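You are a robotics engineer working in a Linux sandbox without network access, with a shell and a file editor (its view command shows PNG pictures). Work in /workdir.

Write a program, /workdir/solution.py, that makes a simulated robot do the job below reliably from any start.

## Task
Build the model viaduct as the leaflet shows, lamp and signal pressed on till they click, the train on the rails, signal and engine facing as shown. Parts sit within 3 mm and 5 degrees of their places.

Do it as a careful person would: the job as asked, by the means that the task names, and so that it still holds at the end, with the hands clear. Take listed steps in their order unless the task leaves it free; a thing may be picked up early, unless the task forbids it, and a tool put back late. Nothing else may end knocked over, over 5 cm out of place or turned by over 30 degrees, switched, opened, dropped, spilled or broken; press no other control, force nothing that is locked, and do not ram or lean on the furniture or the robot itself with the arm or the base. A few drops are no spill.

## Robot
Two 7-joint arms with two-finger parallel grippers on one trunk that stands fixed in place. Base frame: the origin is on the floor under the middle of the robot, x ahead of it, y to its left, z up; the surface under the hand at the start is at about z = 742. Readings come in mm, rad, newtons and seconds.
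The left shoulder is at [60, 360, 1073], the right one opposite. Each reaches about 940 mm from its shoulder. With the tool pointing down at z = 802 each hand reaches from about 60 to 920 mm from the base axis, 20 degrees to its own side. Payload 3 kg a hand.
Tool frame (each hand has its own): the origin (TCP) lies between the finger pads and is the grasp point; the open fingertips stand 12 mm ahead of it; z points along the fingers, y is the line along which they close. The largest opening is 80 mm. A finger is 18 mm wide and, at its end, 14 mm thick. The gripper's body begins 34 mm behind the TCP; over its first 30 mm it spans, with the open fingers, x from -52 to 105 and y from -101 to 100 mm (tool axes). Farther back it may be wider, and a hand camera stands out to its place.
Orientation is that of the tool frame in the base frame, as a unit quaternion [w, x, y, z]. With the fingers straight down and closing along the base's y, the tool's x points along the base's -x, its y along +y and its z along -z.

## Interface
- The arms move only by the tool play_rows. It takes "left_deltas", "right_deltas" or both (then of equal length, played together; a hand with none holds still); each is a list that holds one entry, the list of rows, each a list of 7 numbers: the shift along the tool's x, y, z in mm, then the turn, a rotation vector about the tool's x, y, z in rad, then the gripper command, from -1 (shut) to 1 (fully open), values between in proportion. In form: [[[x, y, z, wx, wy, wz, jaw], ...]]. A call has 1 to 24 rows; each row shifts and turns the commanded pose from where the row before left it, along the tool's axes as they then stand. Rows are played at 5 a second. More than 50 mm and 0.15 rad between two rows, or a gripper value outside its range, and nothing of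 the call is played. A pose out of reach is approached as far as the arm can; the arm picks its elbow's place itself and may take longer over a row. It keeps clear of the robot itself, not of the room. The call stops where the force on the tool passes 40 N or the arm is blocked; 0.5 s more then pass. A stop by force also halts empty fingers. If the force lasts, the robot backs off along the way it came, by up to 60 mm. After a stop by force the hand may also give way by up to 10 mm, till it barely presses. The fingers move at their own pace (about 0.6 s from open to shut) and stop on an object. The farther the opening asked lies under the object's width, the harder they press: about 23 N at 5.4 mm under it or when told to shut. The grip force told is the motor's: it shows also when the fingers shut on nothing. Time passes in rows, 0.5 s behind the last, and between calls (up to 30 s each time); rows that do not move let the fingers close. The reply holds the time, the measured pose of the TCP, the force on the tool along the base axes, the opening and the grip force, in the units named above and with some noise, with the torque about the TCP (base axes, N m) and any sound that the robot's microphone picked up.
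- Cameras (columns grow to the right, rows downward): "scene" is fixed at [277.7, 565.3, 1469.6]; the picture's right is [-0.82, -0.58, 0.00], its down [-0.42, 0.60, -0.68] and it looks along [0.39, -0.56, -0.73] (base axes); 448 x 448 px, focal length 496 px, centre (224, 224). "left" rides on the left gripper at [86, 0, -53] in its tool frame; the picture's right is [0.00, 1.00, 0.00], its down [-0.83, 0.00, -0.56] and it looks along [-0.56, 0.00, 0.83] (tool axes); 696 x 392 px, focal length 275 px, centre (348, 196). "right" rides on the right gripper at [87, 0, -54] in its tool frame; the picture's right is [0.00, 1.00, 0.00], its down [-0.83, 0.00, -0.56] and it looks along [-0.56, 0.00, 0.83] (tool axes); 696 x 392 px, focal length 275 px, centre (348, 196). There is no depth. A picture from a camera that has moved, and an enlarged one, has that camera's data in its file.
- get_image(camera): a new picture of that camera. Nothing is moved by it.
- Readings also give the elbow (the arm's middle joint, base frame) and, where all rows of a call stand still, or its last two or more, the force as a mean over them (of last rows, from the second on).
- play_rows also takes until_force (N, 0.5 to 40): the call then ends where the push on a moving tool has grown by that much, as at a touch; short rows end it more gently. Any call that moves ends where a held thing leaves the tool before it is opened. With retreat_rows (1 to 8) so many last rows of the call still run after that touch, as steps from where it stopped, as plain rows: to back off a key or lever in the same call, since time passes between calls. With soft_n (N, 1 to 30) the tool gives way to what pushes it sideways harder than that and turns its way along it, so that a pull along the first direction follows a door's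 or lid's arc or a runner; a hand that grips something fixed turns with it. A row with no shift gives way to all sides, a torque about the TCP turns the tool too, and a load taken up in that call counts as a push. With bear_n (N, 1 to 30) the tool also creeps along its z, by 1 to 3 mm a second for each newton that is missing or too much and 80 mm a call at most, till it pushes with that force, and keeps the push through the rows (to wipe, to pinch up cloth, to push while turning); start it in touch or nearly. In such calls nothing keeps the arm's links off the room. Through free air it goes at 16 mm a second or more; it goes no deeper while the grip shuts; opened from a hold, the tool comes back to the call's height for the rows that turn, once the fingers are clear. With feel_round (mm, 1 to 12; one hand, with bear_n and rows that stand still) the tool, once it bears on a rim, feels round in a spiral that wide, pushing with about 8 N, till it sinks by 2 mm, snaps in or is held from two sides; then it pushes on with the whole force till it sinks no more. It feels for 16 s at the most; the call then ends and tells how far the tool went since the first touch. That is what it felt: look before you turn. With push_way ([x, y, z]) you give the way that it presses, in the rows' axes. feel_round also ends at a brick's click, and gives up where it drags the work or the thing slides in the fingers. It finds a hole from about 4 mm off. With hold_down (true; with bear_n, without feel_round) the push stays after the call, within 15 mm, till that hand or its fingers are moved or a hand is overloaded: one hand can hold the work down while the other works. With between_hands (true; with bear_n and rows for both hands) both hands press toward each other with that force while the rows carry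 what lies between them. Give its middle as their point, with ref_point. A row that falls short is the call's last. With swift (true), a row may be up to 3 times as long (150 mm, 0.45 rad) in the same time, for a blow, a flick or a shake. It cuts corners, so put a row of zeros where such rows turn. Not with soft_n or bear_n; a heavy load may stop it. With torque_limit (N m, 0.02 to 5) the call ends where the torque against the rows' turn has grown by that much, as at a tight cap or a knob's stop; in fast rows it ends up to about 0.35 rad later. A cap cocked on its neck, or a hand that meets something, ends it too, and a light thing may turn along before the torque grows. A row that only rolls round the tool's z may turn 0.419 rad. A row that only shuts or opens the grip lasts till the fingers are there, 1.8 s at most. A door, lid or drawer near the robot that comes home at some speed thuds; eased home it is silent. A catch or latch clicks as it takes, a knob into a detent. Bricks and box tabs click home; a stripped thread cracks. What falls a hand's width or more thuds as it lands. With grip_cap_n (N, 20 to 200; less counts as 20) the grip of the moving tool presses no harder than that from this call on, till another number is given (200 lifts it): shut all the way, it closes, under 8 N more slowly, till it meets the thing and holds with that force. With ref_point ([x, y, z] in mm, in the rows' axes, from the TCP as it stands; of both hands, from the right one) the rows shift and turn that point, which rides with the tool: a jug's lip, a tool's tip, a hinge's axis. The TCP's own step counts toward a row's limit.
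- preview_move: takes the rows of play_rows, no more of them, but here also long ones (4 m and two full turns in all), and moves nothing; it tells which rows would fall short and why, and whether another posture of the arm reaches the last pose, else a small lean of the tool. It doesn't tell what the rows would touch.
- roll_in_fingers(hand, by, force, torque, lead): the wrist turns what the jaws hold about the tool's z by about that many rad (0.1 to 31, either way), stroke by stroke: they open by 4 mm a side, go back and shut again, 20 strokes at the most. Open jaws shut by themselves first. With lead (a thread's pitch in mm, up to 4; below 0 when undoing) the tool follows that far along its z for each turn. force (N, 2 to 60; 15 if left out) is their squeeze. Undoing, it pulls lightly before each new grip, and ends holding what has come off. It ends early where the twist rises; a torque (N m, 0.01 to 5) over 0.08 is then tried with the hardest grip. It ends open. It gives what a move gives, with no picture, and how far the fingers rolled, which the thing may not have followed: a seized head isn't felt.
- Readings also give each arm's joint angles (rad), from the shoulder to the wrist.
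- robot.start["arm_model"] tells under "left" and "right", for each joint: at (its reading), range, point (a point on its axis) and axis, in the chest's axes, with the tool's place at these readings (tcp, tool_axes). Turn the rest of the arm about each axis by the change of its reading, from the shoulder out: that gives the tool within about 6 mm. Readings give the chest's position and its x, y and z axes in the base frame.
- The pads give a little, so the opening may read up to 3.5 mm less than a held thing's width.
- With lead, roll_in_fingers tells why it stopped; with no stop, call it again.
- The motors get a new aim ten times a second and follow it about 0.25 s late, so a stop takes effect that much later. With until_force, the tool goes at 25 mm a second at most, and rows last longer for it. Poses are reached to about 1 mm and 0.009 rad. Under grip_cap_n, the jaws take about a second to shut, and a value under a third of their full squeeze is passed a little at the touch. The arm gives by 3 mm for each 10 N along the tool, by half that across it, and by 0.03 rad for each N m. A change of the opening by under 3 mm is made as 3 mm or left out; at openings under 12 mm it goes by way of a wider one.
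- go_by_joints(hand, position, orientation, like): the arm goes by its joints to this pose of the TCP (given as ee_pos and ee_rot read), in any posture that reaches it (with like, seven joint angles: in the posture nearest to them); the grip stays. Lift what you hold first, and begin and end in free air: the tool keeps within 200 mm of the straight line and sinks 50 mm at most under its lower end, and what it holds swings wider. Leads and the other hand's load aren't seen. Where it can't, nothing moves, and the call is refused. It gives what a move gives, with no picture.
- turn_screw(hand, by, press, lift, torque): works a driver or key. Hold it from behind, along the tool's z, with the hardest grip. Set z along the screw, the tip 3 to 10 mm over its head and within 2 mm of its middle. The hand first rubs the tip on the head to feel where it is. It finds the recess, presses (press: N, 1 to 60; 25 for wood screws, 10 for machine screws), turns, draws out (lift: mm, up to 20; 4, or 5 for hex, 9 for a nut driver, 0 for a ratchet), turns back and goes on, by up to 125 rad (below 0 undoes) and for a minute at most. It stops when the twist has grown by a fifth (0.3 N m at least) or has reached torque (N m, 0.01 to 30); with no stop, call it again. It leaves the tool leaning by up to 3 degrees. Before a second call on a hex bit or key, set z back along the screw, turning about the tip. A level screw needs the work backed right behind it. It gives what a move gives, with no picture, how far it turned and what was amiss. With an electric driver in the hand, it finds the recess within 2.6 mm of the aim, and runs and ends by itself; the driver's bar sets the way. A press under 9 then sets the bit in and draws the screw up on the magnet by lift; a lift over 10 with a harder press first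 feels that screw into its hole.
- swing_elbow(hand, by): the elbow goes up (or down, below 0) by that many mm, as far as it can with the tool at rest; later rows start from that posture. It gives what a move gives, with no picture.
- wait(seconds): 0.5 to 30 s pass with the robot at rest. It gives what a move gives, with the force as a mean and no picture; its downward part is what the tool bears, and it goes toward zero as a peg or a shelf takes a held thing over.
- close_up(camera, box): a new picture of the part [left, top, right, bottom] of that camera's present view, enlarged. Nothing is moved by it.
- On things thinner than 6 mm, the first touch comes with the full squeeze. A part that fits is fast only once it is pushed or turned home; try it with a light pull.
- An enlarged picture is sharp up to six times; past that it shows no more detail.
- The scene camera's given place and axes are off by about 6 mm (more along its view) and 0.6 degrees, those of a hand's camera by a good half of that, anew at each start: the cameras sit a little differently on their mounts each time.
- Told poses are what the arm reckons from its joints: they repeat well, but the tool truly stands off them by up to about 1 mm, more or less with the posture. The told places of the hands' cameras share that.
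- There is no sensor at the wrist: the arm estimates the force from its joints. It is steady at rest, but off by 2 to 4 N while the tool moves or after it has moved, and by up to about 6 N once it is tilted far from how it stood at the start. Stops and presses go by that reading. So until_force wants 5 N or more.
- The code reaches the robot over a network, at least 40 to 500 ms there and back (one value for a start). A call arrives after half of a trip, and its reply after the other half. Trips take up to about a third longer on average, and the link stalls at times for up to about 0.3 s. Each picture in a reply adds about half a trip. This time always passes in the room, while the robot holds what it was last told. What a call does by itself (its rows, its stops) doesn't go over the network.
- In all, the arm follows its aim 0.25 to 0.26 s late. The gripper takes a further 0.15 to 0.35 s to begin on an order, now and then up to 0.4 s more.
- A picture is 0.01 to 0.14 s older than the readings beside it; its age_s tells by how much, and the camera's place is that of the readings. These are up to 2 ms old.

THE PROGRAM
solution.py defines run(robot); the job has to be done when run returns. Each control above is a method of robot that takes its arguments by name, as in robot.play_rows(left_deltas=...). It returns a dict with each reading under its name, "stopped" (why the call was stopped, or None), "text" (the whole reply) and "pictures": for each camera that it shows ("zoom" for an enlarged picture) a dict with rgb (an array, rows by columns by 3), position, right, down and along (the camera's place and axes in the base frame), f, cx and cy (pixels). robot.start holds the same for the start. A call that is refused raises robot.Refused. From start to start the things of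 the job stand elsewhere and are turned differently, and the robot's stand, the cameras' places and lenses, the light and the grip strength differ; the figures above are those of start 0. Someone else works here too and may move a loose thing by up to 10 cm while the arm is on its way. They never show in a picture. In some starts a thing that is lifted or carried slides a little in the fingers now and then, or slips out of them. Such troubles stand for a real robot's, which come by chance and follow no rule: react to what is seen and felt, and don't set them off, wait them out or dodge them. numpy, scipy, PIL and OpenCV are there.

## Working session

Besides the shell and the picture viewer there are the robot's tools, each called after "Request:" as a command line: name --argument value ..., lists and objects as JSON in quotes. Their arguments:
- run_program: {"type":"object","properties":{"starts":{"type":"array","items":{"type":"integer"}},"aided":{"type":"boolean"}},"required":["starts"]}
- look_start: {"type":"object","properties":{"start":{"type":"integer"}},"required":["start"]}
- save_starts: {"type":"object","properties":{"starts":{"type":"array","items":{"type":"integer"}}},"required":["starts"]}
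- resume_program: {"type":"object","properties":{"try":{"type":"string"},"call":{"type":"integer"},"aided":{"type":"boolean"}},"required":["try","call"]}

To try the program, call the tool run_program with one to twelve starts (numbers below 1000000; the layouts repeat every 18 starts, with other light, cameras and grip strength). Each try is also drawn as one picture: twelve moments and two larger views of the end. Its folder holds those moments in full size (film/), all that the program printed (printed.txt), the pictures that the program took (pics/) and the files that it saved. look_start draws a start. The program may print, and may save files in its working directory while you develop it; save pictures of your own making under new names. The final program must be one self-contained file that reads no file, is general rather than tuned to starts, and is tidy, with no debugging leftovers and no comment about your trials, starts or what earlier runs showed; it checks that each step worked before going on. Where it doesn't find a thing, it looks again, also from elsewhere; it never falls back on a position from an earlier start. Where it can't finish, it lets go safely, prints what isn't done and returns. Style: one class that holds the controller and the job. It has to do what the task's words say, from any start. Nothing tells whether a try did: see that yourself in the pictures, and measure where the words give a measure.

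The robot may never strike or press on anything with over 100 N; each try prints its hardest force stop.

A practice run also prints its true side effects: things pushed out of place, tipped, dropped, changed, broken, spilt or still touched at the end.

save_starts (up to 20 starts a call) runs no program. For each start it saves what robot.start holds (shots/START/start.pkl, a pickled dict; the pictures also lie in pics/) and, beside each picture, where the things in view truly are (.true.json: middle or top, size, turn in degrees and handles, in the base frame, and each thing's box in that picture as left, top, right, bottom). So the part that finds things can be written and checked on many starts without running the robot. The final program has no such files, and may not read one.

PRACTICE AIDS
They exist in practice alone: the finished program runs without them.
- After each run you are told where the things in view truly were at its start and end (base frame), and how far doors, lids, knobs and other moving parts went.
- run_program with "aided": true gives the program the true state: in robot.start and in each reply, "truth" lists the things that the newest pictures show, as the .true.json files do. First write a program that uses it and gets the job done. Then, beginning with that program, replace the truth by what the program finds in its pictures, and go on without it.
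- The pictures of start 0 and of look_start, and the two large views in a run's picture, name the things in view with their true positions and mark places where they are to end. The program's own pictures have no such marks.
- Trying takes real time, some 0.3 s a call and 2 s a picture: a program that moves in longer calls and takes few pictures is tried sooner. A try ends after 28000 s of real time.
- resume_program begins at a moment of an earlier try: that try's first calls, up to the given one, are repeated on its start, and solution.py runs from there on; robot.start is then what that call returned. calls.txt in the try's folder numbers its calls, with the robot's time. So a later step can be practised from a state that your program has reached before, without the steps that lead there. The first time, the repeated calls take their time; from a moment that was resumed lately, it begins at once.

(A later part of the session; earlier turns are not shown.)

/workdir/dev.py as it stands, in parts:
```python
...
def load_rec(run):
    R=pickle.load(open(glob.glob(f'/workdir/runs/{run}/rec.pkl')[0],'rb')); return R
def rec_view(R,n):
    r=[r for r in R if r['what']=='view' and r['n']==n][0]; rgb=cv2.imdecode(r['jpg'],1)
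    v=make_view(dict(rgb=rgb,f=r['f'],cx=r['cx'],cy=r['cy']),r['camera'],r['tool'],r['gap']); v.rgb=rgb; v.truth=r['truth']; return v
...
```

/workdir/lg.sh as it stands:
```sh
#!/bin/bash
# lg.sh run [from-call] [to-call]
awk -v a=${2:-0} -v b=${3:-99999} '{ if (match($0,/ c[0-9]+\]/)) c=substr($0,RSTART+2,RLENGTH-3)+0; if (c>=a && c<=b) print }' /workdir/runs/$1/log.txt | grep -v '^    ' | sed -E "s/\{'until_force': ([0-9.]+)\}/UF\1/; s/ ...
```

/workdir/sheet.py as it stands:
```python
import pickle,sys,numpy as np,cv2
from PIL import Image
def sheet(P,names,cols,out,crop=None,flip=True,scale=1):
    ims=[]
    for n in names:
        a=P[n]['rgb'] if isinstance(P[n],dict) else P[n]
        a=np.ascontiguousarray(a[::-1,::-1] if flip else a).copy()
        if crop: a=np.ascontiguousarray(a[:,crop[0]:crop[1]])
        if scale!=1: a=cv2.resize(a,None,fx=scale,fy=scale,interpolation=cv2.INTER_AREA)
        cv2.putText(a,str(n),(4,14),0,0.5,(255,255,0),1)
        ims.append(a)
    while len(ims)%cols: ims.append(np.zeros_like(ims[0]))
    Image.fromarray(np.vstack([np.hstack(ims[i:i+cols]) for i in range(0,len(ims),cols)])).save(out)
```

Request:
run_program --starts '[36,37,38,39,40,42,43,44,47,49,50,53]'

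```text
start 36: the program did not end by itself; ended at 295 s after 114 calls; force stops 0; side effects: none; picture: runs/021_start36/film.png
truly, at the start (base frame, mm): scenic river base middle [643.0, -15.0, 750.0], turned -90.0 degrees; tall brick abutment middle [797.0, 299.0, 789.0], turned 100.0 degrees; brick pier middle [609.0, 278.0, 771.0], turned -57.0 degrees; long brick parapet middle [586.0, -254.0, 751.0], turned -73.0 degrees; tall brick abutment middle [744.0, 169.0, 789.0], turned 107.0 degrees; brick pier middle [754.0, 53.0, 771.0], turned -85.0 degrees; long brick parapet middle [750.0, -282.0, 751.0], turned -3.0 degrees; brick arch middle [463.0, 289.0, 762.0], turned 89.0 degrees; brick arch middle [462.0, 199.0, 761.0], turned 165.0 degrees; brick arch middle [663.0, 199.0, 762.0], turned 60.0 degrees; viaduct deck middle [528.0, -16.0, 753.0], turned -95.0 degrees; railway track middle [486.0, -277.0, 748.0], turned -108.0 degrees; model steam engine middle [751.0, -131.0, 762.0], turned -152.0 degrees; model coal wagon middle [741.0, -65.0, 756.0], turned -110.0 degrees; model lineside hut middle [585.0, 182.0, 757.0], turned 4.0 degrees; model lamp post middle [708.0, -238.0, 748.0], turned 172.0 degrees
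truly, at the end (base frame, mm): scenic river base middle [643.0, -15.0, 750.0], turned -90.0 degrees; tall brick abutment middle [797.0, 299.0, 789.0], turned 100.0 degrees; brick pier middle [609.0, 278.0, 771.0], turned -57.0 degrees; long brick parapet middle [575.0, -257.0, 746.0], turned -73.0 degrees; tall brick abutment middle [744.0, 169.0, 789.0], turned 107.0 degrees; brick pier middle [754.0, 53.0, 771.0], turned -85.0 degrees; long brick parapet middle [750.0, -282.0, 751.0], turned -3.0 degrees; brick arch middle [463.0, 289.0, 762.0], turned 89.0 degrees; brick arch middle [462.0, 199.0, 761.0], turned 165.0 degrees; brick arch middle [663.0, 199.0, 762.0], turned 60.0 degrees; viaduct deck middle [404.0, -269.0, 751.0], turned -90.0 degrees; railway track middle [483.0, -277.0, 748.0], turned -108.0 degrees; model steam engine middle [751.0, -131.0, 762.0], turned -152.0 degrees; model coal wagon middle [529.0, -272.0, 756.0], turned -1.0 degrees; model lineside hut middle [585.0, 182.0, 757.0], turned 4.0 degrees; model lamp post middle [708.0, -238.0, 748.0], turned 172.0 degrees

start 37: the program ran to its end; ended at 1359 s after 386 calls; force stops 0; side effects: via end1 on the floor; picture: runs/021_start37/film.png
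truly, at the start (base frame, mm): scenic river base middle [620.0, -83.0, 750.0], turned -87.0 degrees; tall brick abutment middle [733.0, 180.0, 789.0], turned -156.0 degrees; brick pier middle [729.0, 275.0, 771.0], turned 61.0 degrees; long brick parapet middle [565.0, -341.0, 751.0], turned -89.0 degrees; tall brick abutment middle [660.0, 207.0, 789.0], turned -148.0 degrees; brick pier middle [624.0, 104.0, 771.0], turned 24.0 degrees; long brick parapet middle [629.0, -335.0, 751.0], turned -85.0 degrees; brick arch middle [473.0, 259.0, 761.0], turned -29.0 degrees; brick arch middle [488.0, 166.0, 762.0], turned 42.0 degrees; brick arch middle [587.0, 210.0, 762.0], turned -86.0 degrees; viaduct deck middle [463.0, -63.0, 752.0], turned -68.0 degrees; railway track middle [514.0, -324.0, 748.0], turned -85.0 degrees; model steam engine middle [710.0, -389.0, 762.0], turned -140.0 degrees; model coal wagon middle [688.0, -317.0, 756.0], turned -170.0 degrees; model lineside hut middle [734.0, 35.0, 757.0], turned -25.0 degrees; model lamp post middle [781.0, -419.0, 748.0], turned -71.0 degrees
truly, at the end (base frame, mm): scenic river base middle [620.0, -83.0, 750.0], turned -87.0 degrees; tall brick abutment middle [614.0, 24.0, 799.0], turned 93.0 degrees; brick pier middle [729.0, 275.0, 771.0], turned 61.0 degrees; long brick parapet middle [565.0, -341.0, 751.0], turned -89.0 degrees; tall brick abutment middle [318.0, 592.0, 15.0], turned -70.0 degrees; brick pier middle [624.0, 104.0, 771.0], turned 24.0 degrees; long brick parapet middle [629.0, -335.0, 751.0], turned -85.0 degrees; brick arch middle [473.0, 259.0, 761.0], turned -29.0 degrees; brick arch middle [488.0, 166.0, 762.0], turned 42.0 degrees; brick arch middle [587.0, 210.0, 762.0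], turned -86.0 degrees; viaduct deck middle [463.0, -63.0, 752.0], turned -68.0 degrees; railway track middle [514.0, -324.0, 748.0], turned -85.0 degrees; model steam engine middle [710.0, -389.0, 762.0], turned -140.0 degrees; model coal wagon middle [688.0, -317.0, 756.0], turned -170.0 degrees; model lineside hut middle [734.0, 35.0, 757.0], turned -25.0 degrees; model lamp post middle [781.0, -419.0, 748.0], turned -71.0 degrees
Gave up: the abutment is not where it was. Not built in: abutment, pier, pier, hut, arch, arch, arch, deck, track, parapet, parapet, lamp, signal, wagon, engine.

start 38: the program ran to its end; ended at 1062 s after 449 calls; force stops 0; side effects: none; picture: runs/021_start38/film.png
truly, at the start (base frame, mm): scenic river base middle [743.0, -65.0, 750.0], turned -90.0 degrees; tall brick abutment middle [773.0, 170.0, 789.0], turned 5.0 degrees; brick pier middle [840.0, 78.0, 771.0], turned -19.0 degrees; long brick parapet middle [651.0, -338.0, 751.0], turned -89.0 degrees; tall brick abutment middle [867.0, 197.0, 789.0], turned 7.0 degrees; brick pier middle [907.0, 275.0, 771.0], turned 17.0 degrees; long brick parapet middle [686.0, -303.0, 751.0], turned -95.0 degrees; brick arch middle [683.0, 235.0, 762.0], turned -77.0 degrees; brick arch middle [562.0, 117.0, 761.0], turned -124.0 degrees; brick arch middle [785.0, 260.0, 762.0], turned 49.0 degrees; viaduct deck middle [559.0, -52.0, 752.0], turned -135.0 degrees; railway track middle [603.0, -325.0, 748.0], turned -91.0 degrees; model steam engine middle [851.0, -194.0, 762.0], turned 66.0 degrees; model coal wagon middle [783.0, -250.0, 756.0], turned 129.0 degrees; model lineside hut middle [677.0, 143.0, 757.0], turned -13.0 degrees; model lamp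 post middle [834.0, -293.0, 748.0], turned 86.0 degrees
truly, at the end (base frame, mm): scenic river base middle [743.0, -65.0, 750.0], turned -90.0 degrees; tall brick abutment middle [743.0, 41.0, 799.0], turned 90.0 degrees; brick pier middle [743.0, -30.0, 781.0], turned -90.0 degrees; long brick parapet middle [723.0, -65.0, 860.0], turned -90.0 degrees; tall brick abutment middle [743.0, -171.0, 799.0], turned -90.0 degrees; brick pier middle [743.0, -100.0, 781.0], turned -90.0 degrees; long brick parapet middle [766.0, -65.0, 860.0], turned -90.0 degrees; brick arch middle [744.0, -135.0, 826.0], turned -90.0 degrees; brick arch middle [744.0, 5.0, 826.0], turned -90.0 degrees; brick arch middle [744.0, -65.0, 826.0], turned -90.0 degrees; viaduct deck middle [744.0, -65.0, 852.0], turned -90.0 degrees; railway track middle [745.0, -65.0, 858.0], turned -90.0 degrees; model steam engine middle [745.0, -100.0, 881.0], turned -90.0 degrees; model coal wagon middle [744.0, -30.0, 875.0], turned 90.0 degrees; model lineside hut middle [699.0, 5.0, 767.0], turned 90.0 degrees; model lamp post middle [766.0, 38.0, 881.0], turned 90.0 degrees

start 39: the program ran to its end; ended at 842 s after 417 calls; force stops 0; side effects: none; picture: runs/021_start39/film.png
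truly, at the start (base frame, mm): scenic river base middle [671.0, -27.0, 750.0], turned -73.0 degrees; tall brick abutment middle [697.0, 276.0, 789.0], turned 68.0 degrees; brick pier middle [607.0, 200.0, 771.0], turned -82.0 degrees; long brick parapet middle [633.0, -287.0, 751.0], turned -90.0 degrees; tall brick abutment middle [609.0, 273.0, 789.0], turned -108.0 degrees; brick pier middle [681.0, 210.0, 771.0], turned 140.0 degrees; long brick parapet middle [587.0, -336.0, 751.0], turned -93.0 degrees; brick arch middle [473.0, 300.0, 762.0], turned -67.0 degrees; brick arch middle [508.0, 200.0, 762.0], turned -92.0 degrees; brick arch middle [605.0, 336.0, 762.0], turned 176.0 degrees; viaduct deck middle [525.0, -91.0, 753.0], turned -89.0 degrees; railway track middle [472.0, -326.0, 748.0], turned 129.0 degrees; model steam engine middle [702.0, -245.0, 762.0], turned 148.0 degrees; model coal wagon middle [760.0, -372.0, 756.0], turned 115.0 degrees; model lineside hut middle [513.0, 95.0, 757.0], turned -22.0 degrees; model lamp post middle [710.0, -303.0, 748.0], turned 53.0 degrees
truly, at the end (base frame, mm): scenic river base middle [671.0, -28.0, 750.0], turned -73.0 degrees; tall brick abutment middle [640.0, 73.0, 799.0], turned 107.0 degrees; brick pier middle [661.0, 6.0, 781.0], turned -73.0 degrees; long brick parapet middle [650.0, -35.0, 860.0], turned 107.0 degrees; tall brick abutment middle [703.0, -129.0, 799.0], turned -73.0 degrees; brick pier middle [682.0, -61.0, 781.0], turned 107.0 degrees; long brick parapet middle [691.0, -22.0, 860.0], turned -73.0 degrees; brick arch middle [672.0, -28.0, 826.0], turned -73.0 degrees; brick arch middle [650.0, 39.0, 826.0], turned -73.0 degrees; brick arch middle [692.0, -95.0, 826.0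], turned 107.0 degrees; viaduct deck middle [671.0, -29.0, 852.0], turned -73.0 degrees; railway track middle [671.0, -29.0, 858.0], turned 107.0 degrees; model steam engine middle [681.0, -63.0, 881.0], turned -72.0 degrees; model coal wagon middle [660.0, 5.0, 875.0], turned -73.0 degrees; model lineside hut middle [609.0, 27.0, 767.0], turned -73.0 degrees; model lamp post middle [661.0, 76.0, 881.0], turned 106.0 degrees

start 40: the program ran to its end; ended at 1561 s after 530 calls; force stops 0; side effects: none; picture: runs/021_start40/film.png
truly, at the start (base frame, mm): scenic river base middle [640.0, 75.0, 750.0], turned 93.0 degrees; tall brick abutment middle [773.0, 371.0, 789.0], turned -140.0 degrees; brick pier middle [743.0, 238.0, 771.0], turned 174.0 degrees; long brick parapet middle [530.0, -180.0, 751.0], turned -98.0 degrees; tall brick abutment middle [608.0, 457.0, 789.0], turned 85.0 degrees; brick pier middle [688.0, 369.0, 771.0], turned -44.0 degrees; long brick parapet middle [648.0, -170.0, 751.0], turned -86.0 degrees; brick arch middle [508.0, 410.0, 762.0], turned -87.0 degrees; brick arch middle [509.0, 302.0, 762.0], turned 106.0 degrees; brick arch middle [601.0, 365.0, 762.0], turned -79.0 degrees; viaduct deck middle [521.0, 83.0, 753.0], turned -91.0 degrees; railway track middle [471.0, -167.0, 748.0], turned -89.0 degrees; model steam engine middle [590.0, -294.0, 762.0], turned -4.0 degrees; model coal wagon middle [689.0, -261.0, 756.0], turned 83.0 degrees; model lineside hut middle [686.0, 287.0, 757.0], turned 19.0 degrees; model lamp post middle [773.0, 46.0, 750.0], turned 180.0 degrees
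truly, at the end (base frame, mm): scenic river base middle [640.0, 75.0, 750.0], turned 93.0 degrees; tall brick abutment middle [636.0, 180.0, 799.0], turned 93.0 degrees; brick pier middle [642.0, 40.0, 781.0], turned 93.0 degrees; long brick parapet middle [428.0, 302.0, 751.0], turned -180.0 degrees; tall brick abutment middle [645.0, -31.0, 799.0], turned -87.0 degrees; brick pier middle [638.0, 109.0, 781.0], turned -87.0 degrees; long brick parapet middle [648.0, -170.0, 751.0], turned -86.0 degrees; brick arch middle [640.0, 74.0, 826.0], turned -87.0 degrees; brick arch middle [644.0, 5.0, 826.0], turned -87.0 degrees; viaduct deck middle [641.0, 75.0, 852.0], turned 93.0 degrees; railway track middle [471.0, -167.0, 748.0], turned -89.0 degrees; model steam engine middle [590.0, -294.0, 762.0], turned -4.0 degrees; model coal wagon middle [689.0, -261.0, 756.0], turned 83.0 degrees; model lineside hut middle [687.0, 6.0, 767.0], turned -87.0 degrees; model lamp post middle [378.0, 0.0, 764.0], turned 30.0 degrees; model railway signal middle [694.0, -162.0, 748.0], turned 19.0 degrees
solution.py:1333: UserWarning: Optimal rotation is not uniquely or poorly defined for the given sets of vectors.
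  rotation = Rotation.align_vectors([turn(X, -half) @ Z, turn(X, half) @ Z], wrists)[0].as_matrix()
Gave up: there is no way to take the track to its place. Not built in: track, parapet, parapet, lamp, signal, wagon, engine.

start 42: the program ran to its end; ended at 1099 s after 454 calls; force stops 0; side effects: none; picture: runs/021_start42/film.png
truly, at the start (base frame, mm): scenic river base middle [707.0, -87.0, 750.0], turned -86.0 degrees; tall brick abutment middle [778.0, 295.0, 789.0], turned -142.0 degrees; brick pier middle [714.0, 271.0, 771.0], turned 13.0 degrees; long brick parapet middle [599.0, -364.0, 751.0], turned 84.0 degrees; tall brick abutment middle [764.0, 191.0, 789.0], turned -121.0 degrees; brick pier middle [682.0, 148.0, 771.0], turned -84.0 degrees; long brick parapet middle [727.0, -268.0, 751.0], turned -171.0 degrees; brick arch middle [512.0, 195.0, 761.0], turned -167.0 degrees; brick arch middle [514.0, 110.0, 762.0], turned 99.0 degrees; brick arch middle [666.0, 203.0, 762.0], turned -177.0 degrees; viaduct deck middle [527.0, -78.0, 752.0], turned -60.0 degrees; railway track middle [515.0, -389.0, 748.0], turned 64.0 degrees; model steam engine middle [810.0, -347.0, 762.0], turned 41.0 degrees; model coal wagon middle [539.0, -242.0, 756.0], turned 81.0 degrees; model lineside hut middle [526.0, 261.0, 757.0], turned 153.0 degrees; model lamp post middle [720.0, -353.0, 748.0], turned -58.0 degrees
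truly, at the end (base frame, mm): scenic river base middle [707.0, -87.0, 750.0], turned -86.0 degrees; tall brick abutment middle [714.0, -192.0, 799.0], turned -86.0 degrees; brick pier middle [709.0, -122.0, 781.0], turned -86.0 degrees; long brick parapet middle [728.0, -85.0, 860.0], turned -86.0 degrees; tall brick abutment middle [700.0, 19.0, 799.0], turned 94.0 degrees; brick pier middle [705.0, -52.0, 781.0], turned -86.0 degrees; long brick parapet middle [685.0, -88.0, 860.0], turned -87.0 degrees; brick arch middle [702.0, -17.0, 826.0], turned 94.0 degrees; brick arch middle [711.0, -157.0, 826.0], turned -86.0 degrees; brick arch middle [707.0, -86.0, 826.0], turned 94.0 degrees; viaduct deck middle [707.0, -86.0, 852.0], turned -86.0 degrees; railway track middle [707.0, -86.0, 858.0], turned 94.0 degrees; model steam engine middle [709.0, -122.0, 881.0], turned -86.0 degrees; model coal wagon middle [704.0, -50.0, 875.0], turned -87.0 degrees; model lineside hut middle [659.0, -20.0, 767.0], turned -86.0 degrees; model lamp post middle [722.0, 18.0, 881.0], turned 94.0 degrees

start 43: the program ran to its end; ended at 1537 s after 519 calls; force stops 0; side effects: none; picture: runs/021_start43/film.png
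truly, at the start (base frame, mm): scenic river base middle [735.0, 39.0, 750.0], turned -94.0 degrees; tall brick abutment middle [719.0, 403.0, 789.0], turned 2.0 degrees; brick pier middle [843.0, 328.0, 771.0], turned -101.0 degrees; long brick parapet middle [641.0, -234.0, 751.0], turned 89.0 degrees; tall brick abutment middle [834.0, 251.0, 789.0], turned -141.0 degrees; brick pier middle [756.0, 288.0, 771.0], turned -160.0 degrees; long brick parapet middle [676.0, -221.0, 751.0], turned -91.0 degrees; brick arch middle [579.0, 305.0, 762.0], turned 47.0 degrees; brick arch middle [577.0, 223.0, 761.0], turned 16.0 degrees; brick arch middle [680.0, 284.0, 762.0], turned -53.0 degrees; viaduct deck middle [613.0, 35.0, 753.0], turned -90.0 degrees; railway track middle [603.0, -225.0, 748.0], turned -91.0 degrees; model steam engine middle [754.0, -231.0, 762.0], turned 127.0 degrees; model coal wagon middle [740.0, -145.0, 756.0], turned -178.0 degrees; model lineside hut middle [839.0, -90.0, 757.0], turned -64.0 degrees; model lamp post middle [838.0, -328.0, 748.0], turned 146.0 degrees
truly, at the end (base frame, mm): scenic river base middle [736.0, 39.0, 750.0], turned -94.0 degrees; tall brick abutment middle [744.0, 144.0, 799.0], turned 86.0 degrees; brick pier middle [733.0, 4.0, 781.0], turned 86.0 degrees; long brick parapet middle [714.0, 40.0, 860.0], turned 85.0 degrees; tall brick abutment middle [728.0, -67.0, 799.0], turned -94.0 degrees; brick pier middle [739.0, 74.0, 781.0], turned 86.0 degrees; long brick parapet middle [759.0, 37.0, 861.0], turned -94.0 degrees; brick arch middle [731.0, -31.0, 826.0], turned 86.0 degrees; brick arch middle [736.0, 38.0, 826.0], turned -94.0 degrees; brick arch middle [741.0, 108.0, 826.0], turned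 -94.0 degrees; viaduct deck middle [735.0, 38.0, 852.0], turned -94.0 degrees; railway track middle [736.0, 39.0, 858.0], turned -95.0 degrees; model steam engine middle [733.0, 3.0, 881.0], turned -94.0 degrees; model coal wagon middle [738.0, 74.0, 875.0], turned 86.0 degrees; model lineside hut middle [697.0, 112.0, 767.0], turned -94.0 degrees; model lamp post middle [765.0, 139.0, 881.0], turned 86.0 degrees

start 44: the program ran to its end; ended at 1689 s after 565 calls; force stops 0; side effects: none; picture: runs/021_start44/film.png
truly, at the start (base frame, mm): scenic river base middle [687.0, -72.0, 750.0], turned -88.0 degrees; tall brick abutment middle [826.0, 270.0, 789.0], turned -125.0 degrees; brick pier middle [784.0, 175.0, 771.0], turned -43.0 degrees; long brick parapet middle [692.0, -307.0, 751.0], turned -112.0 degrees; tall brick abutment middle [697.0, 125.0, 789.0], turned 70.0 degrees; brick pier middle [746.0, 247.0, 771.0], turned 59.0 degrees; long brick parapet middle [853.0, -358.0, 751.0], turned -178.0 degrees; brick arch middle [574.0, 259.0, 762.0], turned -84.0 degrees; brick arch middle [516.0, 165.0, 761.0], turned 147.0 degrees; brick arch middle [655.0, 220.0, 762.0], turned -44.0 degrees; viaduct deck middle [572.0, -105.0, 753.0], turned 88.0 degrees; railway track middle [525.0, -355.0, 748.0], turned -113.0 degrees; model steam engine middle [802.0, -70.0, 762.0], turned 8.0 degrees; model coal wagon middle [770.0, -273.0, 756.0], turned 35.0 degrees; model lineside hut middle [635.0, 124.0, 757.0], turned 29.0 degrees; model lamp post middle [777.0, -406.0, 748.0], turned -75.0 degrees
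truly, at the end (base frame, mm): scenic river base middle [687.0, -72.0, 750.0], turned -88.0 degrees; tall brick abutment middle [684.0, 34.0, 799.0], turned 92.0 degrees; brick pier middle [689.0, -107.0, 781.0], turned -88.0 degrees; long brick parapet middle [665.0, -73.0, 861.0], turned -88.0 degrees; tall brick abutment middle [691.0, -178.0, 799.0], turned -88.0 degrees; brick pier middle [686.0, -37.0, 781.0], turned -89.0 degrees; long brick parapet middle [708.0, -64.0, 862.0], turned -88.0 degrees; brick arch middle [687.0, -72.0, 826.0], turned -88.0 degrees; brick arch middle [685.0, -2.0, 826.0], turned -88.0 degrees; brick arch middle [690.0, -141.0, 826.0], turned -88.0 degrees; viaduct deck middle [688.0, -72.0, 852.0], turned -88.0 degrees; railway track middle [688.0, -72.0, 858.0], turned -88.0 degrees; model steam engine middle [689.0, -107.0, 881.0], turned -87.0 degrees; model coal wagon middle [687.0, -36.0, 875.0], turned -88.0 degrees; model lineside hut middle [642.0, -4.0, 767.0], turned -88.0 degrees; model lamp post middle [706.0, 32.0, 881.0], turned -134.0 degrees
Gave up: the parapet is in the way. Not built in: parapet, parapet.

start 47: the program ran to its end; ended at 1574 s after 539 calls; force stops 0; side effects: none; picture: runs/021_start47/film.png
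truly, at the start (base frame, mm): scenic river base middle [685.0, 95.0, 750.0], turned -95.0 degrees; tall brick abutment middle [664.0, 299.0, 789.0], turned -167.0 degrees; brick pier middle [735.0, 304.0, 771.0], turned -170.0 degrees; long brick parapet middle [605.0, -68.0, 751.0], turned 0.0 degrees; tall brick abutment middle [803.0, 287.0, 789.0], turned -146.0 degrees; brick pier middle [768.0, 388.0, 771.0], turned -71.0 degrees; long brick parapet middle [639.0, -200.0, 751.0], turned -28.0 degrees; brick arch middle [511.0, 430.0, 762.0], turned 71.0 degrees; brick arch middle [572.0, 354.0, 762.0], turned 0.0 degrees; brick arch middle [680.0, 384.0, 762.0], turned -46.0 degrees; viaduct deck middle [563.0, 85.0, 753.0], turned -90.0 degrees; railway track middle [511.0, -192.0, 747.0], turned -101.0 degrees; model steam engine middle [808.0, -295.0, 761.0], turned -113.0 degrees; model coal wagon middle [803.0, -112.0, 756.0], turned -99.0 degrees; model lineside hut middle [796.0, -52.0, 757.0], turned -126.0 degrees; model lamp post middle [575.0, -106.0, 748.0], turned 118.0 degrees
truly, at the end (base frame, mm): scenic river base middle [686.0, 95.0, 750.0], turned -95.0 degrees; tall brick abutment middle [694.0, 200.0, 799.0], turned 85.0 degrees; brick pier middle [683.0, 60.0, 781.0], turned 85.0 degrees; long brick parapet middle [706.0, 93.0, 860.0], turned 86.0 degrees; tall brick abutment middle [677.0, -11.0, 799.0], turned -95.0 degrees; brick pier middle [688.0, 130.0, 781.0], turned -95.0 degrees; long brick parapet middle [663.0, 96.0, 860.0], turned 86.0 degrees; brick arch middle [686.0, 95.0, 826.0], turned 86.0 degrees; brick arch middle [680.0, 25.0, 826.0], turned -95.0 degrees; viaduct deck middle [685.0, 95.0, 852.0], turned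 -94.0 degrees; railway track middle [685.0, 95.0, 858.0], turned -94.0 degrees; model steam engine middle [808.0, -295.0, 761.0], turned -113.0 degrees; model coal wagon middle [692.0, 130.0, 875.0], turned -94.0 degrees; model lineside hut middle [647.0, 168.0, 767.0], turned -95.0 degrees; model lamp post middle [714.0, 196.0, 881.0], turned 85.0 degrees; model railway signal middle [699.0, -6.0, 882.0], turned -94.0 degrees
Gave up: there is no way to take the wagon to its place. Not built in: wagon, engine.

start 49: the program ran to its end; ended at 1339 s after 521 calls; force stops 0; side effects: none; picture: runs/021_start49/film.png
truly, at the start (base frame, mm): scenic river base middle [642.0, 31.0, 750.0], turned -93.0 degrees; tall brick abutment middle [777.0, 396.0, 789.0], turned 108.0 degrees; brick pier middle [637.0, 399.0, 771.0], turned 79.0 degrees; long brick parapet middle [558.0, -230.0, 751.0], turned -89.0 degrees; tall brick abutment middle [769.0, 334.0, 789.0], turned 7.0 degrees; brick pier middle [719.0, 241.0, 771.0], turned -4.0 degrees; long brick parapet middle [657.0, -277.0, 751.0], turned -73.0 degrees; brick arch middle [517.0, 348.0, 762.0], turned -99.0 degrees; brick arch middle [593.0, 224.0, 762.0], turned 30.0 degrees; brick arch middle [622.0, 322.0, 762.0], turned -128.0 degrees; viaduct deck middle [520.0, 25.0, 753.0], turned -90.0 degrees; railway track middle [515.0, -216.0, 748.0], turned -90.0 degrees; model steam engine middle [752.0, 63.0, 762.0], turned 4.0 degrees; model coal wagon middle [804.0, -316.0, 755.0], turned 115.0 degrees; model lineside hut middle [691.0, 295.0, 757.0], turned 103.0 degrees; model lamp post middle [673.0, -149.0, 748.0], turned 133.0 degrees
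truly, at the end (base frame, mm): scenic river base middle [642.0, 31.0, 750.0], turned -93.0 degrees; tall brick abutment middle [637.0, -75.0, 799.0], turned -93.0 degrees; brick pier middle [644.0, 66.0, 781.0], turned 87.0 degrees; long brick parapet middle [663.0, 28.0, 860.0], turned -93.0 degrees; tall brick abutment middle [648.0, 137.0, 799.0], turned 87.0 degrees; brick pier middle [641.0, -4.0, 781.0], turned 87.0 degrees; long brick parapet middle [620.0, 31.0, 860.0], turned -93.0 degrees; brick arch middle [646.0, 100.0, 826.0], turned -93.0 degrees; brick arch middle [642.0, 31.0, 826.0], turned -93.0 degrees; brick arch middle [638.0, -39.0, 826.0], turned -93.0 degrees; viaduct deck middle [642.0, 30.0, 852.0], turned -93.0 degrees; railway track middle [642.0, 30.0, 858.0], turned -93.0 degrees; model steam engine middle [640.0, -6.0, 881.0], turned -93.0 degrees; model coal wagon middle [643.0, 65.0, 875.0], turned -93.0 degrees; model lineside hut middle [602.0, 103.0, 767.0], turned -93.0 degrees; model lamp post middle [669.0, 132.0, 881.0], turned 87.0 degrees

start 50: the program ran to its end; ended at 2254 s after 808 calls; force stops 0; side effects: none; picture: runs/021_start50/film.png
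truly, at the start (base frame, mm): scenic river base middle [718.0, -116.0, 750.0], turned -91.0 degrees; tall brick abutment middle [880.0, 234.0, 789.0], turned -121.0 degrees; brick pier middle [608.0, 128.0, 771.0], turned 135.0 degrees; long brick parapet middle [670.0, -356.0, 751.0], turned -87.0 degrees; tall brick abutment middle [758.0, 177.0, 789.0], turned 5.0 degrees; brick pier middle [721.0, 70.0, 771.0], turned 146.0 degrees; long brick parapet middle [700.0, -380.0, 751.0], turned -90.0 degrees; brick arch middle [582.0, 208.0, 762.0], turned 54.0 degrees; brick arch middle [816.0, 106.0, 762.0], turned -83.0 degrees; brick arch middle [689.0, 150.0, 762.0], turned -48.0 degrees; viaduct deck middle [598.0, -111.0, 753.0], turned -87.0 degrees; railway track middle [577.0, -347.0, 748.0], turned 62.0 degrees; model steam engine middle [833.0, -79.0, 762.0], turned 9.0 degrees; model coal wagon middle [769.0, -437.0, 756.0], turned 122.0 degrees; model lineside hut middle [790.0, 238.0, 757.0], turned -46.0 degrees; model lamp post middle [773.0, -371.0, 748.0], turned -132.0 degrees
truly, at the end (base frame, mm): scenic river base middle [718.0, -116.0, 750.0], turned -91.0 degrees; tall brick abutment middle [717.0, -221.0, 799.0], turned -91.0 degrees; brick pier middle [719.0, -80.0, 781.0], turned -91.0 degrees; long brick parapet middle [740.0, -114.0, 860.0], turned 90.0 degrees; tall brick abutment middle [720.0, -9.0, 799.0], turned 89.0 degrees; brick pier middle [718.0, -150.0, 781.0], turned 89.0 degrees; long brick parapet middle [697.0, -114.0, 860.0], turned -90.0 degrees; brick arch middle [719.0, -45.0, 826.0], turned 90.0 degrees; brick arch middle [719.0, -115.0, 826.0], turned -91.0 degrees; brick arch middle [718.0, -185.0, 826.0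], turned 89.0 degrees; viaduct deck middle [719.0, -114.0, 852.0], turned -90.0 degrees; railway track middle [719.0, -114.0, 858.0], turned 90.0 degrees; model steam engine middle [719.0, -150.0, 881.0], turned -90.0 degrees; model coal wagon middle [718.0, -79.0, 875.0], turned -90.0 degrees; model lineside hut middle [675.0, -45.0, 767.0], turned -91.0 degrees; model lamp post middle [740.0, -11.0, 881.0], turned 90.0 degrees

start 53: the program ran to its end; ended at 2605 s after 795 calls; force stops 0; side effects: none; picture: runs/021_start53/film.png
truly, at the start (base frame, mm): scenic river base middle [661.0, -132.0, 750.0], turned -94.0 degrees; tall brick abutment middle [741.0, 163.0, 789.0], turned 97.0 degrees; brick pier middle [809.0, 182.0, 771.0], turned -178.0 degrees; long brick parapet middle [557.0, -388.0, 751.0], turned -93.0 degrees; tall brick abutment middle [648.0, 216.0, 789.0], turned -91.0 degrees; brick pier middle [507.0, 169.0, 771.0], turned 24.0 degrees; long brick parapet middle [775.0, -286.0, 751.0], turned 91.0 degrees; brick arch middle [487.0, 70.0, 762.0], turned 158.0 degrees; brick arch middle [657.0, 70.0, 762.0], turned 54.0 degrees; brick arch middle [579.0, 162.0, 762.0], turned -82.0 degrees; viaduct deck middle [472.0, -133.0, 752.0], turned 111.0 degrees; railway track middle [507.0, -376.0, 748.0], turned -91.0 degrees; model steam engine middle [677.0, -334.0, 762.0], turned -14.0 degrees; model coal wagon middle [607.0, -440.0, 756.0], turned -10.0 degrees; model lineside hut middle [581.0, 87.0, 757.0], turned -102.0 degrees; model lamp post middle [760.0, -447.0, 748.0], turned -7.0 degrees
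truly, at the end (base frame, mm): scenic river base middle [661.0, -132.0, 750.0], turned -94.0 degrees; tall brick abutment middle [669.0, -27.0, 799.0], turned 86.0 degrees; brick pier middle [659.0, -167.0, 781.0], turned 86.0 degrees; long brick parapet middle [683.0, -133.0, 860.0], turned 86.0 degrees; tall brick abutment middle [653.0, -238.0, 799.0], turned -94.0 degrees; brick pier middle [664.0, -97.0, 781.0], turned -94.0 degrees; long brick parapet middle [640.0, -130.0, 860.0], turned 86.0 degrees; brick arch middle [656.0, -202.0, 826.0], turned -95.0 degrees; brick arch middle [666.0, -62.0, 826.0], turned 86.0 degrees; brick arch middle [661.0, -133.0, 826.0], turned -94.0 degrees; viaduct deck middle [662.0, -131.0, 852.0], turned -94.0 degrees; railway track middle [662.0, -131.0, 858.0], turned 86.0 degrees; model steam engine middle [650.0, -166.0, 878.0], turned -96.0 degrees; model coal wagon middle [665.0, -96.0, 875.0], turned 86.0 degrees; model lineside hut middle [623.0, -59.0, 767.0], turned 86.0 degrees; model lamp post middle [691.0, -30.0, 881.0], turned 86.0 degrees
Gave up: the parapet is nowhere to be seen. Not built in: parapet, engine.
```

```bash
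cd /workdir; for s in 36 37 38 39 40 42 43 44 47 49 50 53; do echo "== $s: $(grep -c 'MISHAP' runs/021_start$s/log.txt) mishaps; slips: $(grep 'slipped out' runs/021_start$s/log.txt | awk '{print $5}' | tr '\n' ' ') leant: $(grep -c -i 'leant\|hardest press' runs/021_start$s/log.txt)"; grep MISHAP runs/021_start$s/log.txt | sed -E 's/^\[[0-9]+s c([0-9]+)\] MISHAP the/\1/' | cut -c1-60 | tr '\n' ';'; echo; done; tail -5 runs/021_start36/log.txt | cut -c1-250; cat runs/021_start36/printed.txt | tail; ls runs/021_start36
```

```text
== 36: 0 mishaps; slips:  leant: 0

== 37: 9 mishaps; slips:  leant: 0
56 fingers met something on their way to the signal;114 abutment does not sit right;156 abutment is nowhere to be seen;194 abutment is nowhere to be seen;229 abutment is nowhere to be seen;265 abutment is nowhere to be seen;305 abutment is nowhere to be seen;341 abutment is nowhere to be seen;383 abutment is not where it was;
== 38: 1 mishaps; slips: pier  leant: 0
105 pier slipped out of the fingers;
== 39: 0 mishaps; slips:  leant: 0

== 40: 11 mishaps; slips:  leant: 0
84 deck is not where it was;123 track is nowhere to be seen;294 fingers met something on their way to the lamp;379 track is not where it was;417 track is nowhere to be seen;457 track is nowhere to be seen;497re is no way to take the track to its place;505re is no way to take the track to its place;513re is no way to take the track to its place;521re is no way to take the track to its place;529re is no way to take the track to its place;
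== 42: 2 mishaps; slips:  leant: 0
358 signal is not where it was;389 wagon is not where it was;
== 43: 5 mishaps; slips:  leant: 0
68 fingers missed the signal;296 parapet does not sit right;311 parapet cannot be taken where it now lies;320 parapet is in the way;415 signal is not where it was;
== 44: 10 mishaps; slips:  leant: 0
381 lamp does not go in;504 fingers met something on their way to the parapet;512 parapet is in the way;519 parapet is in the way;525 parapet is in the way;532 parapet is in the way;540 parapet is in the way;548 parapet is in the way;556 parapet is in the way;564 parapet is in the way;
== 47: 9 mishaps; slips:  leant: 0
80 abutment does not sit right;442 wagon does not sit right;488 wagon is nowhere to be seen;533 wagon is not where it was;536re is no way to take the wagon to its place;538re is no way to take the wagon to its place;538re is no way to take the wagon to its place;538re is no way to take the wagon to its place;538re is no way to take the wagon to its place;
== 49: 3 mishaps; slips: arch lamp  leant: 0
235 arch does not go in;261 arch slipped out of the fingers;382 lamp slipped out of the fingers;
== 50: 14 mishaps; slips:  leant: 0
379 fingers missed the wagon;426 wagon is nowhere to be seen;464 wagon is nowhere to be seen;504 wagon is nowhere to be seen;511 track is in the way;519 track is in the way;527 track is in the way;573 wagon is nowhere to be seen;607 wagon is nowhere to be seen;614 wagon is not where it was;651 wagon is nowhere to be seen;685 wagon is nowhere to be seen;722 wagon is nowhere to be seen;743re is no clear way for the hand;
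== 53: 11 mishaps; slips:  leant: 0
262 parapet does not sit right;410 engine does not sit right;451 parapet is nowhere to be seen;494 parapet is nowhere to be seen;539 parapet is nowhere to be seen;591 engine is not where it was;628 engine is nowhere to be seen;664 engine is nowhere to be seen;702 parapet is nowhere to be seen;748 parapet is nowhere to be seen;792 parapet is nowhere to be seen;
[516s c110] state 450
[518s c110] PLAN abutment left cost 0.10 w 13 lean 0 0 from <797.7,298.8,742.9 yaw99.9 tilt0.2> to slot
[519s c111]  play l 1  t=287 [ 379.5  479.7 1060. ] err [-0.1  0.1 -0. ] 0.43 F [-0.8, 0.0, -0.9] gap 22.40 el 1369  
[520s c112]  play r 18  t=291 [ 380.1 -480.9 1059.8] err [ 0.1 -0.9 -0.2] 0.00 F [0.2, -0.2, 2.0] gap 76.60 el 1372  
[524s c113]  play l 13  t=294 [793.8 304.1 875. ] err [-2.6 -0.1 -2.9] 0.29 F [-1.3, 0.0, -2.3] gap 22.40 el 1232  
calls.txt
film
film.png
log.txt
pics
printed.txt
solution.py
```

```bash
cd /workdir; tail -4 runs/021_start36/calls.txt | cut -c1-250; free -m; grep -h "rss" runs/021_*/log.txt; ls -la runs/021_start36/pics | tail -4; W=170 ./lg.sh 021_start37 0 120 | grep -v " play " | cut -c1-170
```

```text
111 286.8 s play_rows
112 291.0 s play_rows
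113 294.4 s play_rows
114 294.5 s close_up
               total        used        free      shared  buff/cache   available
Mem:            3984         359        3484          13         372        3625
Swap:              0           0           0
[1784s c386] rss 376 cpu 394.82
[1506s c449] rss 424 cpu 151.28
[1139s c417] rss 385 cpu 104.84
[1913s c530] rss 449 cpu 409.10
[1441s c454] rss 417 cpu 127.43
[2048s c519] rss 404 cpu 289.47
[2269s c565] rss 400 cpu 330.71
[2127s c539] rss 442 cpu 352.78
[1682s c521] rss 405 cpu 130.93
[2595s c808] rss 473 cpu 570.96
[3542s c795] rss 525 cpu 1225.69
-rw-r--r-- 1 agent agent    191 Jan  1  1970 129_zoom.json
-rw-r--r-- 1 agent agent 381827 Jan  1  1970 129_zoom.png
-rw-r--r-- 1 agent agent    194 Jan  1  1970 139_zoom.json
-rw-r--r-- 1 agent agent 351266 Jan  1  1970 139_zoom.png
[c3] bench 0.81 <620.4,-85.0,743.6 yaw-86.7 tilt0.9>
[c24] calibrate left 4 6 [ 0.1 -0.8 3. ] 0.74 <619.8,-82.8,742.0 yaw-86.5 tilt0.0>
[c28] straighten left None
[c49] calibrate right 4 6 [1.4 1.2 2.8] 0.87 <619.1,-82.4,742.0 yaw-86.5 tilt0.0>
[c49] found deck 0.87 <462.7,-63.3,741.5 yaw-68.5 tilt0.9>
[c49] found track 0.85 <513.2,-323.6,741.8 yaw-85.5 tilt0.1>
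[c49] found arch 0.82 <473.4,258.5,741.0 yaw-29.5 tilt1.9>
[c49] found arch 0.76 <488.2,165.8,741.6 yaw41.8 tilt0.2>
[c49] found arch 0.69 <586.3,209.5,741.8 yaw93.8 tilt0.1>
[c49] found parapet 0.87 <564.5,-340.9,741.9 yaw-89.1 tilt1.8>
[c49] found pier 0.84 <728.1,274.6,741.8 yaw-118.8 tilt0.3>
[c49] found lamp 0.83 <770.9,-395.2,750.7 yaw109.6 tilt94.6>
[c49] found parapet 0.83 <628.1,-335.3,742.7 yaw-85.5 tilt2.1>
[c49] found pier 0.81 <623.7,104.6,742.1 yaw-155.2 tilt1.1>
[c49] found hut 0.73 <734.2,35.3,742.0 yaw154.7 tilt0.6>
[c49] found signal 0.73 <685.4,-58.4,750.5 yaw148.0 tilt95.5>
[c49] found abutment 0.67 <657.9,205.9,742.4 yaw-147.8 tilt0.1>
[c49] found engine 0.62 <708.0,-389.3,743.0 yaw-139.7 tilt1.4>
[c49] found abutment 0.54 <731.2,180.0,742.0 yaw-156.3 tilt0.4>
[c49] found wagon 0.52 <686.4,-316.3,743.7 yaw-170.3 tilt0.2>
[c49] world [ 467. -445. 797. 315.] []
[c49] state 376
[c49] PLAN signal left cost 32.31 w 4.60 lean 6 6 from <685.4,-58.4,750.5 yaw148.0 tilt95.5> to <392.3,-273.9,748.2 yaw28.0 tilt95.5>
[c54] loose v21 signal 0.96 <685.4,-57.8,751.7 yaw147.5 tilt96.6> d [0.1 0.4 0.7] [-0.9 0.5 -0.5]
[c56] MISHAP the fingers met something on their way to the signal
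[c64] site v24 asm 0.85 <619.2,-82.3,743.0 yaw-86.6 tilt0.2> d [-0. -0. 0.] [ 0. 0.1 -0. ]
[c64] review abutment False 0.72 <657.2,206.3,743.0 yaw-147.8 tilt0.6> 1.08
[c64] review abutment False 0.72 <730.8,180.2,742.9 yaw-156.6 tilt0.5> 1.01
[c64] review pier False 0.77 <622.6,104.5,743.0 yaw-155.4 tilt0.4> 1.55
[c64] review hut False 0.63 <732.8,35.7,742.5 yaw155.2 tilt0.2> 1.84
[c64] review arch False 0.64 <585.8,210.1,741.9 yaw94.2 tilt0.4> 1.27
[c64] review deck False 0.83 <461.9,-62.4,741.9 yaw-68.6 tilt0.8> 1.46
[c64] review signal False 0.75 <684.1,-57.6,752.0 yaw147.5 tilt96.1> 1.39
[c64] review wagon False 0.44 <686.4,-317.5,743.7 yaw-169.5 tilt1.3> 1.41
[c64] state 376
[c64] PLAN signal left cost 34.38 w 4.60 lean 21 21 from <684.1,-57.6,752.0 yaw147.5 tilt96.1> to <367.6,-213.8,748.4 yaw27.5 tilt96.1>
[c68] loose v25 signal 0.95 <685.6,-57.1,752.0 yaw147.6 tilt96.0> d [1.5 0.6 0. ] [-0. -0.2 0.1]
[c75] load v26 signal 0.76 <366.7,-214.5,775.0 yaw27.8 tilt97.7> d [ 0.3 -0.6 -0.3] [0.8 2.2 0.1]
[c79] state 376
[c79] PLAN abutment left cost 0.10 w 13 lean 0 0 from <730.8,180.2,742.9 yaw-156.6 tilt0.5> to slot
[c83] loose v27 abutment 0.80 <732.1,179.8,743.0 yaw-156.4 tilt0.1> d [1.2 0.2 0.1] [-0.6 -0. 0.2]
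[c89] load v28 abutment 0.79 <615.0,-31.0,782.7 yaw93.6 tilt0.6> d [-0.3 -0.2 -0.7] [-0.1 0.2 0.2]
[c89] site v28 asm 0.92 <619.7,-82.8,742.5 yaw-86.5 tilt0.0> d [-0.1 -0. -0. ] [-0. -0.1 0.1]
[c92] load v29 abutment 0.72 <611.5,23.3,764.2 yaw93.6 tilt0.6> d [0. 0.1 0.1] [ 0.1 0.1 -0. ]
[c92] site v29 asm 0.87 <619.6,-82.8,742.5 yaw-86.5 tilt0.1> d [-0. 0. -0.] [-0. -0. 0.]
[c92] miss [1.5 0.7 1.1]
[c97] built v30 abutment 0.83 <612.8,24.4,752.5 yaw93.5 tilt0.4> d [0.2 0.4 0.1] [ 0. 0.5 -0. ]
[c97] state 376
[c97] PLAN abutment left cost 0.10 w 13 lean 1 0 from <657.2,206.3,743.0 yaw-147.8 tilt0.6> to slot
[c99] loose v31 abutment 0.80 <658.7,205.8,743.0 yaw-147.8 tilt0.2> d [ 1.3 0.1 -0. ] [-0.8 -0.2 -0. ]
[c106] load v32 abutment 0.61 <623.9,-134.1,782.0 yaw-86.7 tilt0.2> d [ 0.1 0.2 -0.6] [ 0.3 -0. -0.2]
[c106] site v32 asm 0.95 <620.3,-82.3,742.2 yaw-86.6 tilt0.2> d [ 0. 0. -0.] [-0. 0. -0.]
[c109] load v33 abutment 0.58 <625.8,-189.4,764.4 yaw-86.5 tilt0.8> d [-0.2 -0. 0.1] [-0. 0.1 0.2]
[c109] site v33 asm 0.95 <620.2,-82.4,742.0 yaw-86.6 tilt0.1> d [-0. 0. -0.] [-0. -0. -0.]
[c109] miss [0.8 0.7 1.5]
[c114] built v34 abutment 0.15 <624.6,-192.5,752.5 yaw-86.7 tilt1.4> d [-0.9 -3.3 0.2] [-0. 1.3 -0.1]
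[c114] MISHAP the abutment does not sit right
[c115] state 376
[c118] straighten left None
```

```bash
cd /workdir; dmesg 2>/dev/null | tail -3; cat /sys/fs/cgroup/memory.events /sys/fs/cgroup/memory.max /sys/fs/cgroup/memory.peak 2>/dev/null; W=230 ./lg.sh 021_start37 106 122;  W=200 ./lg.sh 021_start37 54 57; export OMP_NUM_THREADS=1; cat > vw.py <<'EOF'
from dev import *
# vw.py run:n ... raw pictures
ims={}; RR={}
for a in sys.argv[1:]:
    run,n=a.split(':')[:2]; run=sorted(glob.glob(f'runs/*_start{run}'))[-1][5:] if run.isdigit() else run
    R=RR.get(run) or load_rec(run); RR[run]=R; ims[a]=(255*(rec_view(R,int(n)).rgb/255)**.8).astype(np.uint8)
sheet(ims,list(ims),min(2,len(ims)),'v/fit.png')
EOF
python vw.py 37:33 37:34
```

```text
[c106] load v32 abutment 0.61 <623.9,-134.1,782.0 yaw-86.7 tilt0.2> d [ 0.1 0.2 -0.6] [ 0.3 -0. -0.2]
[c106] site v32 asm 0.95 <620.3,-82.3,742.2 yaw-86.6 tilt0.2> d [ 0. 0. -0.] [-0. 0. -0.]
[c107] play l 7 t=309 [ 628.4 -194.6 861.5] err [ 1.1 -0.3 1.4] 0.57 F [-0.3, -0.9, 2.4] gap 12.80 el 1142 
[c108] play l 5 UF10 t=311 [ 626.9 -194.1 848.9] err [-0.4 0.2 0.8] 0.48 F [0.1, 0.0, 2.1] gap 12.80 el 1139 
[c109] load v33 abutment 0.58 <625.8,-189.4,764.4 yaw-86.5 tilt0.8> d [-0.2 -0. 0.1] [-0. 0.1 0.2]
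[c109] site v33 asm 0.95 <620.2,-82.4,742.0 yaw-86.6 tilt0.1> d [-0. 0. -0.] [-0. -0. -0.]
[c109] miss [0.8 0.7 1.5]
[c110] play l 1 UF10 t=313 [ 627.4 -194.7 845.4] err [-0.3 0.2 0.1] 0.35 F [-0.2, 0.5, 2.7] gap 12.80 el 1133 
[c111] play l 11 UF7 t=316 [ 627.2 -195.1 837. ] err [-0.5 -0.2 3.7] 0.46 F [-1.5, -0.3, 5.1] gap 12.80 el 1129 
[c112] play l 1 t=318 [ 627.7 -195.6 837. ] err [ 0. -0.7 3.7] 0.60 F [-1.0, -0.1, 7.4] gap 21.80 el 1129 
[c113] play l 7 t=321 [ 627.3 -195.1 878.9] err [-0.4 -0.1 0.6] 0.46 F [-1.9, 0.8, 0.9] gap 21.80 el 1149 
[c114] built v34 abutment 0.15 <624.6,-192.5,752.5 yaw-86.7 tilt1.4> d [-0.9 -3.3 0.2] [-0. 1.3 -0.1]
[c114] MISHAP the abutment does not sit right
[c115] play l 7 t=324 [ 627.1 -195. 924.7] err [-0.4 0.2 1.2] 0.46 F [1.0, -0.5, -0.1] gap 21.80 el 1165 
[c115] state 376
[c116] play l 19 t=329 [ 378.5 480. 1056.4] err [-1.5 0. -3.6] 0.41 F [-0.1, -1.2, 1.4] gap 21.80 el 1346 
[c117] play l 1 t=331 [ 378.8 479.9 1056.6] err [-0.6 -0.1 -0.7] 0.41 F [-0.2, -1.3, 1.5] gap 21.80 el 1346 
[c118] straighten left None
[c119] play r 10 t=337 [ 562.7 -192.2 1004.2] err [-2. -0.6 -1.6] 0.56 F [-0.3, -0.3, 0.4] gap 80.00 el 1374 
[c121] play r 14 t=342 [ 624.9 -204.9 1012.2] err [-1. 0.7 -0.1] 0.94 F [0.2, -0.5, 2.1] gap 80.00 el 1355 
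[c54] loose v21 signal 0.96 <685.4,-57.8,751.7 yaw147.5 tilt96.6> d [0.1 0.4 0.7] [-0.9 0.5 -0.5]
[c55] play l 4 UF10 t=142 [701.3 -32.4 792.2] err [-0.5 -0.5 0.6] 0.28 F [-1.7, -0.2, 2.9] gap 16.60 el 1164 
[c56] play l 9 UF7 t=145 [701.6 -32.5 769.4] err [-0.2 -0.6 0. ] 0.21 F [-0.3, -0.3, 3.4] gap 16.60 el 1150 STOP8
[c56] MISHAP the fingers met something on their way to the signal
[c57] play l 7 t=147 [701.4 -32.7 815. ] err [-0.4 -0.9 0.6] 0.42 F [-0.4, 1.2, 1.8] gap 16.60 el 1176 
```

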